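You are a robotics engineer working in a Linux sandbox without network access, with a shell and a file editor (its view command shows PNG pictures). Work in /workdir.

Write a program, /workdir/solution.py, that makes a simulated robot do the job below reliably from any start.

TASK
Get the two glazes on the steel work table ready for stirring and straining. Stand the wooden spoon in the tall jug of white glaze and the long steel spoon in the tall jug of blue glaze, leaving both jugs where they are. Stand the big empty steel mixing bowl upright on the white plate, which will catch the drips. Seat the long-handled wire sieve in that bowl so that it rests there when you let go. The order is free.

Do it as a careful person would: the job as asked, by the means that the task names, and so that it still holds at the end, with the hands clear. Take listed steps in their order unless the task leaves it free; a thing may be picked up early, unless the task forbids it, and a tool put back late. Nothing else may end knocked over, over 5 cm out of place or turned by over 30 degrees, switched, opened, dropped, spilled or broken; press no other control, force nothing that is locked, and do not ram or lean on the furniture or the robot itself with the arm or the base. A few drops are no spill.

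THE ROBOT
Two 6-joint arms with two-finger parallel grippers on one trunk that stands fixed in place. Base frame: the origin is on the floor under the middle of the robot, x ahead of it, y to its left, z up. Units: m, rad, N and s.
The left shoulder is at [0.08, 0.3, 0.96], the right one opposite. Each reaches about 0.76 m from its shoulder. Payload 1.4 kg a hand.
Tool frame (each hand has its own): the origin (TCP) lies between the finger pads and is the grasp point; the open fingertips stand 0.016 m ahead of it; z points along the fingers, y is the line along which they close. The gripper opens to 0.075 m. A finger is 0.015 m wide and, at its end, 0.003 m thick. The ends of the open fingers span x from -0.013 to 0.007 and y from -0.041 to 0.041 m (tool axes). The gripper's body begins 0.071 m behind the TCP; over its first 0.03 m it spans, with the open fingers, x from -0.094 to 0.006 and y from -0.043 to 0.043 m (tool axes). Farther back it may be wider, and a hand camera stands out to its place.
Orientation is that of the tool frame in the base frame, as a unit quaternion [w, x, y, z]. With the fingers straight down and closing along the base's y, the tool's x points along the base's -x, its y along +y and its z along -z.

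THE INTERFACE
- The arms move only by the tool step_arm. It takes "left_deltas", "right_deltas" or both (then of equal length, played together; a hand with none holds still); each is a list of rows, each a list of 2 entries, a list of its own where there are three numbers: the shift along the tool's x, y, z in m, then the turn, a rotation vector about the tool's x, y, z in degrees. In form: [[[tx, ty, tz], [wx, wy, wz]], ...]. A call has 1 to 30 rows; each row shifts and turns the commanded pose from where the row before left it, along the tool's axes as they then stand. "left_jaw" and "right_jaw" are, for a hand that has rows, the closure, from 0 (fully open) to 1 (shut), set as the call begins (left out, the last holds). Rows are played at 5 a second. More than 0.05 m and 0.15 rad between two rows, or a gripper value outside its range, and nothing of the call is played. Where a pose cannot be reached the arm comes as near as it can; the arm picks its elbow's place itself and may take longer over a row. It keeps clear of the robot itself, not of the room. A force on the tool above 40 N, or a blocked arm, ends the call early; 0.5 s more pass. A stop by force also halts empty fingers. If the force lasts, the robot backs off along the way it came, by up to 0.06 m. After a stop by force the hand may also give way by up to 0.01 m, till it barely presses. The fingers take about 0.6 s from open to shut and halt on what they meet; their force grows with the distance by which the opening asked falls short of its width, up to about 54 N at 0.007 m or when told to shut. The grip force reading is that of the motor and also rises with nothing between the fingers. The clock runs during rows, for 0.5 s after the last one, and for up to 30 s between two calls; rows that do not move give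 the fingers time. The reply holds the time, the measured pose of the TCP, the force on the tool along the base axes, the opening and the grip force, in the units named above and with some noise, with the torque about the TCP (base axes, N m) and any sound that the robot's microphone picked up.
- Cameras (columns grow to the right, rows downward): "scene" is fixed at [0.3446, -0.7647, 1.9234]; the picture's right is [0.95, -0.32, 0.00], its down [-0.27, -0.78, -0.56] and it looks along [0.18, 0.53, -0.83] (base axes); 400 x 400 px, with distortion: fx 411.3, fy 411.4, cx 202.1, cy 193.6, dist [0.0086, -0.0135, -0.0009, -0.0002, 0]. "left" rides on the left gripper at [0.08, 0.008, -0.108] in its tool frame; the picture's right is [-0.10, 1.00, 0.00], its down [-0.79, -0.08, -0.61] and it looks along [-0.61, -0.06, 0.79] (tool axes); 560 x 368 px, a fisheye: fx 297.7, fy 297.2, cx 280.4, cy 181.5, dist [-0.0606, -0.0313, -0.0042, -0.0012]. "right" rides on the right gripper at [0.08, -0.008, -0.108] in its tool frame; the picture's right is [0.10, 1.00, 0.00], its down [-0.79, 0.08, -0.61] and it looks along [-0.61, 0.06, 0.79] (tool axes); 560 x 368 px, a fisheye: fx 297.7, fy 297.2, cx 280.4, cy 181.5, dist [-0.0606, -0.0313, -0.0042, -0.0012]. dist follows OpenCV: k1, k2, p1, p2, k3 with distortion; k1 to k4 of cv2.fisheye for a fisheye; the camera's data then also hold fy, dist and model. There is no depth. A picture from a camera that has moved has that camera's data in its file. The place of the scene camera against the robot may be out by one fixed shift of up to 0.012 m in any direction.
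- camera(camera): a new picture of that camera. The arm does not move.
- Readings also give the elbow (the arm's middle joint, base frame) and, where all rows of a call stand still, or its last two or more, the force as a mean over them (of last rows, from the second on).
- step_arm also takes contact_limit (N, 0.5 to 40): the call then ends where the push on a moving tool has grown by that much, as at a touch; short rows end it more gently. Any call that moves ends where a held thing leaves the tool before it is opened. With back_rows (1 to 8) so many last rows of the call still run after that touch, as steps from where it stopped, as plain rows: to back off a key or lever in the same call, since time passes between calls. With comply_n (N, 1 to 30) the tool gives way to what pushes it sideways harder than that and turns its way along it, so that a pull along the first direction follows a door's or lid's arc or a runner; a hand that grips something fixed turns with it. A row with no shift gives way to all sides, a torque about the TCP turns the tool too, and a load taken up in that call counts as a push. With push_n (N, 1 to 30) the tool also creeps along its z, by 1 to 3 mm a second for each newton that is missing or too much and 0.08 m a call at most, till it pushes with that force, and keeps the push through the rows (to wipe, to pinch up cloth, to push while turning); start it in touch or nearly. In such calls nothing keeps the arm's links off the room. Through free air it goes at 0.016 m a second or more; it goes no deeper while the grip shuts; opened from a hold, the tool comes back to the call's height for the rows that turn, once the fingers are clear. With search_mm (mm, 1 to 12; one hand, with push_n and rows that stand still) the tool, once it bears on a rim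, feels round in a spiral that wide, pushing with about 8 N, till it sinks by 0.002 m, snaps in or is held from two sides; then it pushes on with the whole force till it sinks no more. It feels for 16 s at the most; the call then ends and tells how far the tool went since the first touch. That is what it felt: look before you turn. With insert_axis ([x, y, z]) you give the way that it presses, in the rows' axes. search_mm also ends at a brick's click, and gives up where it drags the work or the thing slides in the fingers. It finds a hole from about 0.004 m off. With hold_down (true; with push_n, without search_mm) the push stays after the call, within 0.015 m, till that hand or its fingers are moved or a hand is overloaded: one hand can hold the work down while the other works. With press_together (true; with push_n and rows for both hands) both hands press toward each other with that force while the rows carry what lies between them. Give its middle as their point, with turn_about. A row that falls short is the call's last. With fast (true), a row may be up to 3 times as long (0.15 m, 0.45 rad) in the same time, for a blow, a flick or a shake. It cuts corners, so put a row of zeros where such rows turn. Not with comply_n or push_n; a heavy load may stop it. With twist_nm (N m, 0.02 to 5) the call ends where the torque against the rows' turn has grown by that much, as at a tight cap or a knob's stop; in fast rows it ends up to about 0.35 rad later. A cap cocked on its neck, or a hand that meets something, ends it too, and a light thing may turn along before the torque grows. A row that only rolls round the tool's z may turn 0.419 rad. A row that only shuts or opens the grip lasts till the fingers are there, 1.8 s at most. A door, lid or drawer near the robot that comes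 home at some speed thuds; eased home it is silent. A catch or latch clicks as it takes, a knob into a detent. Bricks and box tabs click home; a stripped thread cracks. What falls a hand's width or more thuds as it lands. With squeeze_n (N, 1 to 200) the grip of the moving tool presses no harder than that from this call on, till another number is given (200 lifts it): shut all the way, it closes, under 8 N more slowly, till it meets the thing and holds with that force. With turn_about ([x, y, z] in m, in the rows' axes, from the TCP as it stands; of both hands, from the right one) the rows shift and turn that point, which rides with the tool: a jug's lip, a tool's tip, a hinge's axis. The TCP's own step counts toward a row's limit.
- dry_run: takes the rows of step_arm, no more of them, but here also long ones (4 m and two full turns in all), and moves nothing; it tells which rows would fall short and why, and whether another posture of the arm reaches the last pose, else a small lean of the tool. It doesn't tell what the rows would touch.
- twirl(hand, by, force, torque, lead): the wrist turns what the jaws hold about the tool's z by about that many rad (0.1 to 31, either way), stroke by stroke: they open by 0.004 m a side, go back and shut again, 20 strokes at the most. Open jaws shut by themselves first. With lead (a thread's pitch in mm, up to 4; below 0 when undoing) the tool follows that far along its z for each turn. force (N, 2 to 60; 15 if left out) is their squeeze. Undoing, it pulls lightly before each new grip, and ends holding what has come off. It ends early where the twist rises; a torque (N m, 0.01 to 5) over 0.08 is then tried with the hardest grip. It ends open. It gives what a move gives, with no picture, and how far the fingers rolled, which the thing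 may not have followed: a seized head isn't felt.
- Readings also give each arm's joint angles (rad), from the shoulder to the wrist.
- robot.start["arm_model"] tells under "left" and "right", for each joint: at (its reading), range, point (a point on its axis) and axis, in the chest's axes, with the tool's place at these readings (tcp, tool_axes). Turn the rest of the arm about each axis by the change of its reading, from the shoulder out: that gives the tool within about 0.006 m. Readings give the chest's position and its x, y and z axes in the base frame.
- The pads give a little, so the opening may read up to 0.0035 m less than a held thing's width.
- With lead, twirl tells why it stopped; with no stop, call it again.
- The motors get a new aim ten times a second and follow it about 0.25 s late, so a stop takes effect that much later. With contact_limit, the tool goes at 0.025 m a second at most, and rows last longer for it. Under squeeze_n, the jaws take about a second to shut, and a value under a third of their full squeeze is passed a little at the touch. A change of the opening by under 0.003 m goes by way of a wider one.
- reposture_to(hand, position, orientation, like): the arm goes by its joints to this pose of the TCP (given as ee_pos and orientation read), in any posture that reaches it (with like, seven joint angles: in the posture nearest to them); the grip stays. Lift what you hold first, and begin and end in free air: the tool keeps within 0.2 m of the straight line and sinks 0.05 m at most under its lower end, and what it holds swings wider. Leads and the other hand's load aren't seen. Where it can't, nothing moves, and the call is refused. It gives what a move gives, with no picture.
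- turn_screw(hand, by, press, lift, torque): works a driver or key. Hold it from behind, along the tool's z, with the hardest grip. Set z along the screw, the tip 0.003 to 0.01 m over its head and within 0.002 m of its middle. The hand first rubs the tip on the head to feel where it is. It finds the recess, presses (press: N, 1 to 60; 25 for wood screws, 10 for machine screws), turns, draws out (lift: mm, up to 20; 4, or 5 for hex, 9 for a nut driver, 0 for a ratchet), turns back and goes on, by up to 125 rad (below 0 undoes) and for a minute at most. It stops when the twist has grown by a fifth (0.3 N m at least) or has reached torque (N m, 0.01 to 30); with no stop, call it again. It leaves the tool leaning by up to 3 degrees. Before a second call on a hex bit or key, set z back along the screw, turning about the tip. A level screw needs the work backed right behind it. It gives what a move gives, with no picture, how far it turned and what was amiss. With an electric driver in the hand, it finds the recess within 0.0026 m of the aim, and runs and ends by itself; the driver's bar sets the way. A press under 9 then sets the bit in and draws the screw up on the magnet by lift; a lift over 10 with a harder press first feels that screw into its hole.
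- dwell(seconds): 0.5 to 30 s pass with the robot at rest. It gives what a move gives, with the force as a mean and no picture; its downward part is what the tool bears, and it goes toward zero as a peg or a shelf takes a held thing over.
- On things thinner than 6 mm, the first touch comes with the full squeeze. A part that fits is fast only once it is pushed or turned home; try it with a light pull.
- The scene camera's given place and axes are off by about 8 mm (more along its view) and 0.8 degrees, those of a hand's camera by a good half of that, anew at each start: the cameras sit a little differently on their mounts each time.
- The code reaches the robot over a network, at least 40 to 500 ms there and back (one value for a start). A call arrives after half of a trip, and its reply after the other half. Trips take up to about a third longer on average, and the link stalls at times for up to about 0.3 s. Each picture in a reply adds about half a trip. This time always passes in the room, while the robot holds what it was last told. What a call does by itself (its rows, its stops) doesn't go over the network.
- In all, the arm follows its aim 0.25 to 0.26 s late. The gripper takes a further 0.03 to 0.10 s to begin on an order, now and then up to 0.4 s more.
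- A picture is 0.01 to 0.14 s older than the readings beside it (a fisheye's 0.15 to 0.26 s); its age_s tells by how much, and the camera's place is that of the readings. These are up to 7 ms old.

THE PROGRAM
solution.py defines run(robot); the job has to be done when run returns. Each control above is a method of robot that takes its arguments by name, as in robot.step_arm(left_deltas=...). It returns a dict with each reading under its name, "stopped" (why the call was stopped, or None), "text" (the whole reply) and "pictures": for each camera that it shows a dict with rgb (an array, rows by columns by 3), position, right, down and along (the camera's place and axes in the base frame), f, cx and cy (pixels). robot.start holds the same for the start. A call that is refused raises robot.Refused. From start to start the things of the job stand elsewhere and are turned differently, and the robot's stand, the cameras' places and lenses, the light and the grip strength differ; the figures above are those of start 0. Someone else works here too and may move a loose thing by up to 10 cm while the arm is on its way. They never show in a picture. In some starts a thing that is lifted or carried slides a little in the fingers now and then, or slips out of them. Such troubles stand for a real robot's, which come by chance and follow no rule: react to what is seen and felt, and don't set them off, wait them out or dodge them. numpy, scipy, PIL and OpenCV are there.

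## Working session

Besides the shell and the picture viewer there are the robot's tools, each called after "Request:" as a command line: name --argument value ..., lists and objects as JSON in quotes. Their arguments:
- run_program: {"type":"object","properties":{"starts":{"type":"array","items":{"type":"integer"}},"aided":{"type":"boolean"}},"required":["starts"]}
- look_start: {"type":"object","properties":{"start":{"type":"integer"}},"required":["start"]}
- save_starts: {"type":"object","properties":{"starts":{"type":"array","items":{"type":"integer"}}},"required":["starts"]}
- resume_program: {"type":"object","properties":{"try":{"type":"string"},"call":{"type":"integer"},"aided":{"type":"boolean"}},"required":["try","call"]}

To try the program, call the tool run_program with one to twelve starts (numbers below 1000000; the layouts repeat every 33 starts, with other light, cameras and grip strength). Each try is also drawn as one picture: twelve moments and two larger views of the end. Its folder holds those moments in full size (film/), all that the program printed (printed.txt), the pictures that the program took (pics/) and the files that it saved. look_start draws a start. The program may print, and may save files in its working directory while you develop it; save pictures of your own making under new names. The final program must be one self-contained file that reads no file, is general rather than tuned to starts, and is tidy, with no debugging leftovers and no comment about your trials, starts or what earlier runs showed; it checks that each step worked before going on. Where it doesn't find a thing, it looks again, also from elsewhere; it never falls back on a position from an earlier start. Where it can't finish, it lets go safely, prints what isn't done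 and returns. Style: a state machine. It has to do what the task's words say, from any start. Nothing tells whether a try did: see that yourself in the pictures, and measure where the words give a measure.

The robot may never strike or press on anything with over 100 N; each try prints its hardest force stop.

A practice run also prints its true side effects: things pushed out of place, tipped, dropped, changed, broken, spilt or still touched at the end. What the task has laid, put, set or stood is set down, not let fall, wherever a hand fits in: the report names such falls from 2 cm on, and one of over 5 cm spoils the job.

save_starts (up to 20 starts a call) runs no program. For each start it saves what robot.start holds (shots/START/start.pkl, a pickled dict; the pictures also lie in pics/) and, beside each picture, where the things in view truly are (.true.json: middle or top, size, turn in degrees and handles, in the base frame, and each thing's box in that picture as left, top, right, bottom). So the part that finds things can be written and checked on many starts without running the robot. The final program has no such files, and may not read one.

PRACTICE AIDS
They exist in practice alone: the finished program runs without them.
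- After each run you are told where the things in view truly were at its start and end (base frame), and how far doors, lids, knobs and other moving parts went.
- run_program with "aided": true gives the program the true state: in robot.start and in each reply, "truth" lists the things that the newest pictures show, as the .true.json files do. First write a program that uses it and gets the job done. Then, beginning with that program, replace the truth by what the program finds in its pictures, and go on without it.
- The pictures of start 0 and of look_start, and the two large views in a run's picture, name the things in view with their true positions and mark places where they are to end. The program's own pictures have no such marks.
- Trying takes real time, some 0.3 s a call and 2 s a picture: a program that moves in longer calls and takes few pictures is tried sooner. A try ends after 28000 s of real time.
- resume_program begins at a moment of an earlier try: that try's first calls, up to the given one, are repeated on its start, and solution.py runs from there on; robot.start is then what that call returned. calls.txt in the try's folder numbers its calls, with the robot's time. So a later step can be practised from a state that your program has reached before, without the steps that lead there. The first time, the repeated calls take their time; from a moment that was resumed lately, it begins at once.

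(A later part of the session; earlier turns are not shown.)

View /tmp/m.png

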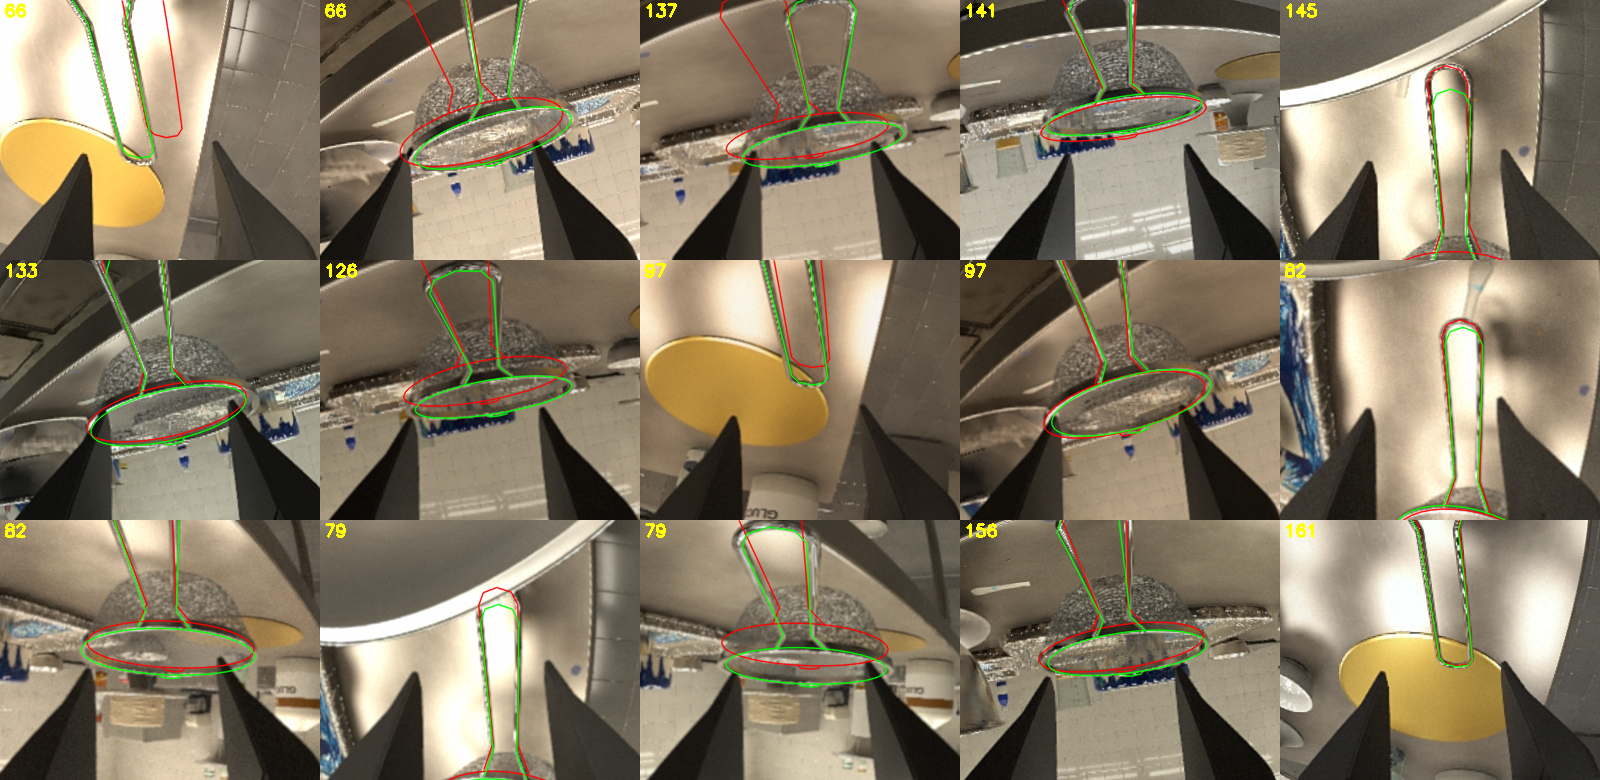

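```bash
cd /workdir/dev; ls; wc -l core.py shapes.py vis.py outl.py eyes.py arm.py plan.py job.py dbg.py; cat mkd.sh; cat job.py
```

```text
a.py
a1.py
a2.py
aid.py
arm.py
arm0.py
b.py
b_re.py
b_seat.py
b_stand.py
b_tg.py
ba.py
ba2.py
bak13
bak14
bak17
c.py
cam.py
common.py
core.py
d.py
dbg.py
dv.py
e.py
e1.py
e2.py
e3.py
e4.py
e5.py
ed.py
eyes.py
f.py
f2.py
free0.pkl
free4.pkl
g.pkl
g.py
g2.py
g3.py
g4.py
h.py
h1.py
h2.py
h3.py
h4.py
h5.py
h6.py
i.py
j.py
job.py
k.py
kin.py
l.py
l2.sh
l3.sh
lg.sh
lib.py
lib0.py
m.png
m0.png
m1.png
m2.png
m3.png
mk.sh
mkd.sh
mm.py
mont.py
outl.py
p1.py
p2.py
p3.py
p4.py
p5.py
p6.py
p7.py
p8.py
p9.py
plan.py
probe_dry.py
pv.py
r1.py
r2.py
s1.py
shapes.py
t.py
t1.py
t2.py
t3.py
t3b.py
t4.py
t5.py
t6.py
t7.py
v1.py
v2.py
v3.py
v4.py
v5.py
v6.py
v7.py
vis.py
vis0.py
  154 core.py
  147 shapes.py
  160 vis.py
  159 outl.py
  170 eyes.py
  154 arm.py
  212 plan.py
  306 job.py
   92 dbg.py
 1554 total
#!/bin/bash
cd /workdir/dev; ./mk.sh core.py shapes.py vis.py outl.py eyes.py arm.py plan.py job.py "$@"


class State(enum.Enum):
    SURVEY = enum.auto()
    CHOOSE = enum.auto()
    LOCATE = enum.auto()
    APPROACH = enum.auto()
    AIM = enum.auto()
    GRASP = enum.auto()
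    TURN = enum.auto()
    CARRY = enum.auto()
    ALIGN = enum.auto()
    PLACE = enum.auto()
    VERIFY = enum.auto()
    RECOVER = enum.auto()
    REVIEW = enum.auto()
    FINISH = enum.auto()
    END = enum.auto()


NARROW = 0.004
HELD = {BOWL: (0.003, 0.025), WOODEN: (0.006, 0.02), STEEL: (0.0007, 0.02), SIEVE: (0.014, 0.033)}
SWEEP = {"right": (-55, -30, -5, 20, 45), "left": (50, 25, 0, -28)}
MOST_TRIES = 8


class Job:
    """The state machine. Each state is a method that returns the next state or raises Setback."""

    def __init__(self, robot):
        self.arms, self.room = [Arm(robot, "right"), Arm(robot, "left")], Room()
        self.arms[0].other, self.arms[1].other = self.arms[::-1]
        self.eyes = Eyes(robot, self.arms, self.room)
        self.tries, self.queried, self.reviewed = collections.Counter(), {}, False
        self.arm, self.name, self.way, self.grasp, self.placing = self.arms[0], None, None, None, None
        self.trail = []

    def run(self):
        state = State.SURVEY
        while state is not State.END:
            try:
                state = getattr(self, "on_" + state.name.lower())()
            except Setback as why:
                print(f"{state.name}: {why}")
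                state = State.END if state is State.FINISH else State.CHOOSE if state is State.RECOVER else State.RECOVER
        for name, target in TARGET.items():
            if not self.room.settled(name):
                print(f"Not done: the {name} is not seen {'on' if target == PLATE else 'in'} the {target}.")

    def on_survey(self):
        for arm in self.arms:
            up = arm.solve(shifted(arm.home, UP * max(0.0, 1.0 - arm.home[2, 3])))[0]
            self.move(arm, [up, arm.raised(up, 0.1), arm.inverse(arm.aim(45 * np.sign(arm.base[1]), 0.26, 1.2, 50, 0, 0))[0]], opening=NARROW)
        views = []
        for arm in self.arms:
            own = self.sweep(arm, SWEEP[arm.hand])
            arm.calibrate(own)
            views += own
        missing = [name for name in SURE if not self.eyes.search(name, views)]
        views.append(self.eyes.align())
        for name in missing:
            self.eyes.search(name, views)
        self.eyes.search_bottles(views)
        return State.CHOOSE

    def on_choose(self):
        left = [name for name in TARGET if not self.room.settled(name) and self.tries[name] < MOST_TRIES
                and (name != SIEVE or self.room.settled(BOWL))]
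        if not left:
            return State.FINISH if self.reviewed else State.REVIEW
        self.name = min(left, key=lambda name: self.tries[name] // (MOST_TRIES // 2))
        self.tries[self.name] += 1
        return State.LOCATE

    def on_locate(self):
        for name in (BLUE, WHITE, TARGET[self.name], self.name):
            if name not in self.room.things or name in self.room.doubtful:
                self.find(name)
        if self.room.settled(self.name) or (self.name == SIEVE and not self.room.settled(BOWL)):
            return State.CHOOSE
        return State.APPROACH

    def on_approach(self):
        self.arm, self.way, self.grasp = self.plan()
        self.go(self.arm, self.arm.raised(self.picking(), HOVER), self.way.opening)
        return State.AIM

    def on_aim(self):
        arm, name = self.arm, self.name
        for height in (HOVER, HOVER / 2):
            self.move(arm, [arm.trimmed(arm.raised(self.picking(), height))], 0.015)
            arm.settle(arm.raised(self.picking(), height), 0.004)
            self.room.place(name, self.confirm(name, [self.eyes.look(arm), self.eyes.look()]))
        return State.GRASP

    def on_grasp(self):
        arm, name, q = self.arm, self.name, self.picking()
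        arm.settle(arm.raised(q, HOVER / 2))
        self.move(arm, [arm.trimmed(arm.raised(q, 0.02))], 0.015)
        arm.follow([arm.trimmed(arm.raised(q, -0.012 * (name in LENGTH)))], 0.006)
        if self.way.target is None and name == SIEVE:
            arm.grip(0.034)
            return State.TURN
        arm.grip(0.0)
        if not HELD[name][0] < arm.reading("opening") < HELD[name][1]:
            raise Setback(f"the fingers have not shut on the {name}")
        return State.CARRY if self.way.target else State.TURN

    def on_turn(self):
        arm, name, room = self.arm, self.name, self.room
        goal = best_placing(arm, room, name, self.way, self.grasp)[2]
        if goal is None:
            raise Setback(f"no room to turn the {name}")
        height = 0.004 if name == SIEVE else 0.018
        path = arm.solve(blend(room.things[name], goal, np.linspace(0, 1, 7)) @ self.grasp)[0]
        stop = arm.follow([*arm.raised(path, height), path[-1]], 0.012)
        room.place(name, arm.tool() @ np.linalg.inv(self.grasp) if stop else goal)
        room.doubtful.add(name)
        self.let_go(0.08)
        return State.CHOOSE

    def on_carry(self):
        arm, name = self.arm, self.name
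        self.trail, self.placing = [self.picking()], None
        self.room.doubtful.add(name)
        self.carry([(arm.lifted if name == SIEVE else arm.raised)(arm.aimed(), HOVER)], 0.012)
        if name == SIEVE:
            self.regard_load()
        self.bring_over()
        return State.ALIGN

    def on_align(self):
        arm, name = self.arm, self.name
        for _ in range(3):
            views = self.regard_load()
            load = apply(arm.tool(), held_balls(name, self.grasp)[:, :3])
            self.confirm(TARGET[name], [view.without([load]) for view in views])
            if self.bring_over() < 0.1:
                break
        return State.PLACE

    def on_place(self):
        arm, name, q = self.arm, self.name, self.placing
        arm.settle(self.way.raised(arm, q, self.way.drop), 0.004)
        self.carry([arm.trimmed(self.way.raised(arm, q, 0.035))], 0.02)
        self.room.place(name, arm.tool_at(q) @ np.linalg.inv(self.grasp))
        if not arm.follow([arm.trimmed(q)], 0.006) and name != SIEVE:
            arm.follow([arm.raised(q, -0.008)], 0.006)
        self.let_go(0.14 if name in LENGTH else 0.08)
        return State.VERIFY

    def on_verify(self):
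        self.room.doubtful.add(self.name)
        self.eyes.check(self.name, self.look_at(TARGET[self.name], (-12, 12)))
        return State.CHOOSE

    def on_recover(self):
        arm = self.arm
        if self.trail and arm.reading("opening") > HELD[self.name][0]:
            self.put_back()
        if self.name in self.room.things:
            self.room.doubtful.add(self.name)
        self.let_go(max(TABLE + 0.25 - arm.tool()[2, 3], 0.01) / 2)
        return State.CHOOSE

    def on_review(self):
        self.reviewed = True
        settled = [name for name in TARGET if self.room.settled(name)]
        views = self.look_at(BLUE, (-25, 0, 25)) if settled else []
        for name in settled:
            self.eyes.check(name, views)
        return State.CHOOSE

    def on_finish(self):
        for arm in self.arms:
            self.go(arm, arm.parked)
        return State.END

    def plan(self):
        """The arm, the handling and the grasp for the present thing; it is turned first where that is easier."""
        room, name = self.room, self.name
        for arm in self.by_nearness(name):
            way = handling(room, name)
            cost, grasp = best_grasp(arm, room, name, way)
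            if cost > 2.5 and name != BOWL and room.things[name][2, 2] > 0.98:
                turning = turning_handling(arm, room, name, way)
                turning_cost, turning_grasp = best_grasp(arm, room, name, turning)
                if turning_cost + self.tries[name] < cost:
                    way, grasp = turning, turning_grasp
            if grasp is not None:
                return arm, way, grasp
        raise Setback(f"no way to take hold of the {name}")

    def confirm(self, name, views):
        """The thing's frame. Where it seems to have been moved it is sought anew, but only once for each place."""
        last, frame = self.room.things[name], self.eyes.recheck(name, views, name == self.name)
        if frame is None and np.linalg.norm(last[:3, 3] - self.queried.get(name, np.inf)) > 0.012:
            self.queried[name] = last[:3, 3]
            self.room.doubtful.add(name)
            raise Setback(f"the {name} is not where it was")
        return last if frame is None else frame

    def picking(self):
        return self.arm.solve(self.room.things[self.name] @ self.grasp)[0]

    def regard_load(self):
        """Finds how the thing sits in the hand now. Returns the views."""
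        views = self.eyes.watch() + ([] if self.name == BOWL else [self.eyes.look(self.arm)])
        grasp = self.eyes.held(self.arm, self.name, self.grasp, views)
        if grasp is None:
            raise Setback(f"the {self.name} is not seen in the hand")
        self.grasp = grasp
        return views

    def bring_over(self):
        """Carries the thing to above its target. Returns by how much the plan for setting it down has changed."""
        arm, name, before = self.arm, self.name, self.placing
        self.placing = best_placing(arm, self.room, name, handling(self.room, name, True), self.grasp, before)[1]
        if self.placing is None:
            raise Setback(f"no way to set the {name} down as it is held")
        change = np.inf if before is None else abs(self.placing - before).max()
        if change >= 0.1:
            arm.load = held_balls(name, self.grasp)
            arm.load[:, 3] += 0.12 * np.linalg.norm(arm.load[:, :3], axis=1)
            level = None if name in LENGTH else self.grasp[2, :3]
            self.carry(route(arm, self.room, self.way.raised(arm, self.placing, self.way.drop + 0.03), (name,), level), 0.03)
        return change

    def carry(self, postures, step):
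        self.trail += list(postures)
        self.move(self.arm, postures, step)
        if self.arm.reading("opening") < HELD[self.name][0]:
            raise Setback(f"the {self.name} has slipped out")

    def put_back(self):
        """Takes the held thing back the way it came, going on after a stop, and lowers it to where it lay."""
        arm, (start, *way) = self.arm, self.trail
        if self.name == SIEVE and arm.leeway(self.picking()) > 0.03:
            start = self.picking()
        for _ in range(5):
            nearest = np.linalg.norm(way - arm.posture(), axis=1).argmin()
            if not arm.follow(way[nearest::-1], 0.025):
                break
        arm.follow([start], 0.01)

    def let_go(self, rise):
        arm = self.arm
        arm.load, self.trail = np.zeros((0, 4)), []
        arm.grip(self.way.opening if self.way else NARROW)
        arm.follow([arm.raised(arm.posture(), rise)], 0.015)

    def find(self, name):
        """Looks for the thing where it was last, then round that place, then over the whole table."""
        room, target = self.room, self.room.things.get(TARGET.get(name))
        rounds = [((-12, 12), 0.16), ((-35, -18, 0, 18, 35), 0.35)] if name in room.things else []
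        for offsets, within in rounds + [(None, np.inf)]:
            views = self.look_at(name, offsets)
            if self.eyes.search(name, views, within):
                return
            if target is not None and (offsets is None or np.linalg.norm((room.things[name] - target)[:2, 3]) < 0.15):
                self.eyes.check(name, views)
                if room.settled(name):
                    return
        room.things.pop(name, None)
        self.tries[self.name] += 2
        raise Setback(f"the {name} is nowhere to be seen")

    def look_at(self, name, offsets):
        """Views of a thing's place from these azimuths beside it; without offsets, of the whole table."""
        if offsets is None:
            views = [view for arm in self.arms for view in self.sweep(arm, np.add(SWEEP[arm.hand], 8))]
        else:
            arm = self.by_nearness(name)[0]
            views = self.sweep(arm, np.degrees(bearing(self.room.things[name][:3, 3] - arm.base)) + offsets)
        return views + self.eyes.watch()

    def sweep(self, arm, azimuths):
        """Views from above with the camera on either side of the hand. The arm ends parked."""
        poses = [arm.aim(azimuth, 0.41, 1.28, 62, -18, -110) for azimuth in azimuths]
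        poses.append(arm.aim(azimuths[-1], 0.3, 1.25, 50, 0, 0))
        poses += [arm.aim(azimuth, 0.41, 1.28, 62, 18, 110) for azimuth in azimuths[::-1]]
        views = []
        for frame in poses:
            self.go(arm, arm.inverse(frame)[0], NARROW)
            views.append(self.eyes.look(arm))
        self.go(arm, arm.parked)
        return views

    def by_nearness(self, name):
        return sorted(self.arms, key=lambda arm: np.linalg.norm(self.room.things[name][:3, 3] - arm.base))

    def go(self, arm, posture, opening=None):
        """Takes an empty hand to the posture, with the other arm out of the way."""
        if not arm.other.is_parked():
            self.move(arm.other, route(arm.other, self.room, arm.other.parked))
        self.arm = arm
        self.move(arm, route(arm, self.room, posture), opening=opening)

    def move(self, arm, postures, step=0.04, **options):
        stop = arm.follow(postures, step, **options)
        if stop:
            raise Setback(stop)


def run(robot):
    Job(robot).run()
```

```bash
cd /workdir/dev; cat plan.py
```

```text
def handle_grasps(places, heights, leans, tilts, backwards):
    """Pinches from above on a handle along x. The hand leans toward +x; its camera looks from +x unless backwards."""
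    return moved(places, 0, heights) @ turned(0, tilts) @ turned(1, leans) @ turned(2, 180 * backwards) @ turned(0, 180.0)


@dataclasses.dataclass
class Handling:
    """The ways to hold a thing and to set it down, each with its cost."""

    grasps: np.ndarray
    grasp_costs: np.ndarray
    goals: np.ndarray
    goal_costs: np.ndarray
    opening: float
    drop: float
    target: str = None
    elbow: float = 0.0
    point: tuple = (0.0, 0.0, 0.0)

    def raised(self, arm, q, height):
        """The posture on the way down to q that has the thing this much higher."""
        return arm.raised(q, height, self.elbow, self.point)

    def placings(self, arm, grasp):
        """For each goal, the posture and its cost."""
        postures, leeway = arm.solve(self.goals @ grasp)
        over = self.raised(arm, postures, self.drop + 0.03)
        return postures, self.goal_costs + cramp(np.minimum(leeway, arm.leeway(over)))


def bowl_handling(room, loose):
    """Pinches on the rim. A goal short of the plate's middle is a last resort; the other arm then centres the bowl."""
    around, slant, side = grid(np.arange(0, 360, 10.0), np.arange(-15, 61, 7.5), (-90.0, 90.0))
    grasps = (turned(2, around) @ moved(0.1245, 0, 0.125) @ turned(1, 12.0) @ moved(0, 0, -0.026)
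              @ turned(2, side) @ turned(1, slant) @ turned(0, 180.0))
    short, yaw, x, y = grid((0.0, 0.03, 0.06), np.arange(0, 360, 5.0), *[np.arange(-12, 13, 4.0) if loose else (0.0,)] * 2)
    tilt = np.hypot(x, y)
    goals = (moved(0, -short, 0.005 + 0.001 * tilt + 0.3 * short) @ room.things[PLATE]
             @ turned(0, x) @ turned(1, y) @ turned(2, yaw))
    return Handling(grasps, (slant / 60) ** 2, goals, (tilt / 6) ** 2 + 300 * short, 0.05, 0.11, PLATE)


def spoon_grasps(name, places, leans, backwards):
    """The steel handle is flat and sinks to the table at its end, so there both fingertips must be down."""
    place, lean, tilt, backwards = grid(places, leans, (-25, -20, -15, -10, -6, -3, 0, 3, 6, 10, 15, 20, 25.0), backwards)
    most = 15.0 if name == WOODEN else np.interp(place, (0.14, 0.16, 0.21, 0.23), (25, 15, 4, 2))
    grasps = handle_grasps(LENGTH[name] / 2 - place, 0.0, lean, tilt, backwards)
    tips = apply(grasps, box_corners((-0.013, 0.007), (-0.02, 0.02), (0.016,)))
    grasps[:, 2, 3] += 0.0015 - tips[..., 2].min(1)
    return grasps[abs(tilt) <= most], ((lean / 40) ** 2 + 1.5 * (tilt / most) ** 2)[abs(tilt) <= most]


def spoon_handling(room, name, loose):
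    places, best = {WOODEN: ((0.23, 0.24, 0.25, 0.26), 0.25), STEEL: ((0.21, 0.22, 0.23), 0.222)}[name]
    grasps, costs = spoon_grasps(name, places, np.arange(-15, 31, 5.0), (0,))
    costs += ((LENGTH[name] / 2 - grasps[:, 0, 3] - best) / 0.018) ** 2
    around, lean, out, above = grid(np.arange(0, 360, 10.0), np.arange(-5, 21, 5.0), (-0.015, 0.0, 0.015),
                                    (0.0, 0.008, 0.016) if loose else (0.0,))
    goals = (room.things[TARGET[name]] @ turned(2, around) @ moved(out, 0, 0.009 + above) @ turned(1, 90 + lean)
             @ moved(-LENGTH[name] / 2, 0, -0.008))
    return Handling(grasps, costs, goals, ((lean - 12) / 20) ** 2 + 60 * above, 0.036, 0.235, TARGET[name], 0.5)


def sieve_grasps(places, leans, tilts, backwards):
    place, lean, tilt, backwards = grid(places, leans, tilts, backwards)
    return handle_grasps(place, 0.079 - 0.1 * place, lean + 6, tilt, backwards), lean, tilt


def sieve_handling(room):
    grasps, lean, tilt = sieve_grasps((0.165,), np.arange(20, 51, 5.0), (-4.0, 0.0, 4.0), (0,))
    costs = ((lean - 40) / 30) ** 2 + (tilt / 5) ** 2
    goals = room.things[BOWL] @ turned(2, np.arange(0, 360, 10.0)) @ SEAT
    return Handling(grasps, costs, goals, np.zeros(len(goals)), 0.06, 0.14, BOWL, point=np.linalg.inv(grasps)[:, :3, 3].mean(0))


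def handling(room, name, loose=False):
    """loose: with goals that allow for a thing that has shifted in the fingers."""
    if name in LENGTH:
        return spoon_handling(room, name, loose)
    return bowl_handling(room, loose) if name == BOWL else sieve_handling(room)


def turning_handling(arm, room, name, way):
    """Ways to slide a spoon or the sieve round on the table till the arm can take it up as way needs."""
    if name == SIEVE:
        grasps, lean, tilt = sieve_grasps((0.14, 0.16, 0.18, 0.2), np.arange(-30, 41, 10.0), np.arange(-20, 21, 5.0), (0, 1))
        costs, shifts = (lean / 60) ** 2 + (tilt / 20) ** 2 + 25 * np.maximum(0.18 - grasps[:, 0, 3], 0), (0.0,)
    else:
        grasps, costs = spoon_grasps(name, np.arange(0.11, 0.22, 0.025), np.arange(-30, 31, 10.0), (0, 1))
        shifts = np.arange(-0.12, 0.13, 0.04)
    now, balls = room.things[name], SHAPES[name].balls
    x, y, yaw = grid(shifts, shifts, np.arange(-105, 106, 15.0))
    part = np.linspace(0, 1, 9)[:, None]
    sweep = moved(part * x, part * y, 0) @ now @ turned(2, part * yaw)
    points = apply(sweep, balls[:, :3])
    gaps = room.clearance(points, balls[:, 3], skip=(name,)).min(-1)
    front = points[..., balls[:, 2] < 0.02, 0].min(-1)
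    free = (gaps[1:].min(0) >= np.minimum(gaps[0], 0.012)) & (front[-1] >= np.minimum(front[0] - 0.005, room.front()))
    goals = sweep[-1, free]
    effort = crowding(gaps[-1, free] / 2) + (4 * np.hypot(x, y) + abs(yaw) / 300)[free]
    ahead = way.grasp_costs + [best_placing(arm, room, name, way, grasp)[0] for grasp in way.grasps]
    few = np.argsort(ahead)[:30]
    poses = goals[:, None] @ way.grasps[few]
    best = np.argsort(effort + (ahead[few] + cramp(arm.solve(poses)[1] - 0.1)).min(1))[:60]
    again = ahead[few] + picking_costs(arm, room, name, way, poses[best].reshape(-1, 4, 4), 0.1).reshape(-1, len(few))
    return Handling(grasps, costs, goals[best], effort[best] + again.min(1), way.opening, 0.06)


def cramp(leeway):
    return np.where(leeway > 0.045, (np.maximum(0.25 - leeway, 0) / 0.17) ** 2, np.inf)


def crowding(gap):
    return np.where(gap > 0.002, (np.maximum(0.025 - gap, 0) / 0.012) ** 2, np.inf)


def held_balls(name, grasp):
    balls = SHAPES[name].balls
    return np.column_stack([apply(np.linalg.inv(grasp), balls[:, :3]), balls[:, 3]])


def best_placing(arm, room, name, way, grasp, like=None):
    """The cheapest way to set the thing down from this grasp: (cost, posture, goal). like: a posture to keep to."""
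    (postures, costs), load = way.placings(arm, grasp), held_balls(name, grasp)
    if like is not None:
        costs += 4 * ((postures - like) ** 2).sum(1)

    def tightness(q):
        points, radii = arm.balls(q, way.opening, load)
        gaps = room.clearance(points, radii, skip=(name,), hollow=(way.target,))
        if name not in LENGTH:
            mine = slice(-4 - len(load), -4)
            gaps[:, mine] = room.clearance(points[:, mine], radii[mine], skip=(name, way.target, PLATE))
        return crowding(gaps.min(1))

    few, best = np.argsort(costs)[:120], (np.inf, None, None)
    least = costs[few] + tightness(postures[few])
    for bound, i in sorted(zip(least, few))[:20]:
        if bound >= best[0]:
            break
        cost = costs[i] + tightness(np.linspace(postures[i], way.raised(arm, postures[i], way.drop), int(way.drop / 0.025) + 2)).max()
        if cost < best[0]:
            best = (cost, postures[i], way.goals[i])
    return best


def picking_costs(arm, room, name, way, poses, spare=0.0):
    """What it costs the open hand to come down to each of these poses."""
    postures, leeway = arm.solve(poses)
    costs = cramp(leeway - spare)
    usable = np.isfinite(costs)
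    points, radii = arm.balls(np.linspace(postures[usable], arm.raised(postures[usable], HOVER), 4), way.opening)
    gaps = room.clearance(points, radii, skip=(name,)).min((0, 2))
    above = (points[0, :, :, 2] - radii - TABLE)[:, radii >= 0.005].min(1)
    costs[usable] += crowding(np.minimum(gaps, above + 0.01))
    return costs


def best_grasp(arm, room, name, way):
    """The cheapest grasp from which the thing can also be set down: (cost, grasp)."""
    own = SHAPES[name].distance(apply(way.grasps, HAND_BODY[:, :3]).reshape(-1, 3), True)
    costs = way.grasp_costs + crowding((own.reshape(-1, len(HAND_BODY)) - HAND_BODY[:, 3]).min(1) + 0.005)
    costs += picking_costs(arm, room, name, way, room.things[name] @ way.grasps)
    grasps, costs = way.grasps[np.isfinite(costs)], costs[np.isfinite(costs)]
    least, best = costs + way.placings(arm, grasps[:, None])[1].min(1, initial=np.inf), (np.inf, None)
    for i in np.argsort(least)[:60]:
        if least[i] >= best[0] - 0.1:
            break
        cost = costs[i] + best_placing(arm, room, name, way, grasps[i])[0]
        if cost < best[0]:
            best = (cost, grasps[i])
    return best


def route(arm, room, goal, skip=(), level=None):
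    """Postures from the present one to the goal, round what is in the way. level: a tool direction to keep upright."""
    t = np.linspace(0, 1, 25)[:, None]
    line = arm.posture() * (1 - t) + goal * t
    bumps = np.hstack([np.sin(np.pi * t) ** 0.7, np.sin(2 * np.pi * t)])
    rods = arm.other.rods()

    def paths(rows):
        return line + bumps @ rows.reshape(-1, 2, 6)

    def gaps(q):
        points, radii = arm.balls(q, arm.jaw)
        beside = rods.distance(points[..., ::4, :].reshape(-1, 3), False).reshape(*q.shape[:-1], -1) - radii[::4]
        return np.minimum(np.minimum(room.clearance(points, radii, skip), points[..., 2] - radii - TABLE).min(-1), beside.min(-1))

    first, last = gaps(line[[0, -1]])
    widening = min(0.08 * np.linalg.norm(goal - line[0]), 0.1)
    wanted = np.minimum(0.04, np.minimum(first + widening * t, last + widening * (1 - t))[:, 0])

    def score(rows):
        q = paths(rows)
        cost = (np.maximum(wanted - gaps(q), 0) ** 2).sum(1) * 3000 + (np.maximum(0.07 - arm.leeway(q), 0) ** 2).sum(1) * 3000
        if level is not None:
            cost += 10 * np.maximum(0.9 - (arm.tool_at(q)[..., :3, :3] @ level)[..., 2], 0).mean(1)
        return -cost - 8 * (np.diff(q, axis=1) ** 2 * [3, 3, 2, 1, 1, 0.5]).sum((1, 2))

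    def safe(q, margin):
        return (gaps(q) >= np.minimum(margin, wanted - 0.008)).all() and arm.leeway(q[1:]).min() > min(0.02, arm.leeway(q[0]))

    if safe(line, 0.04):
        return line[1:]
    for lift, rounds in ((0.3, 8), (0.7, 16)):
        best = paths(maximise(score, -lift * np.eye(12)[1], [0.2, 0.25, 0.25, 0.3, 0.2, 0.2] + [0.15] * 6, rounds, 72))[0]
        if safe(best, 0.015):
            return best[1:]
    raise Setback("no free way for the arm")
```

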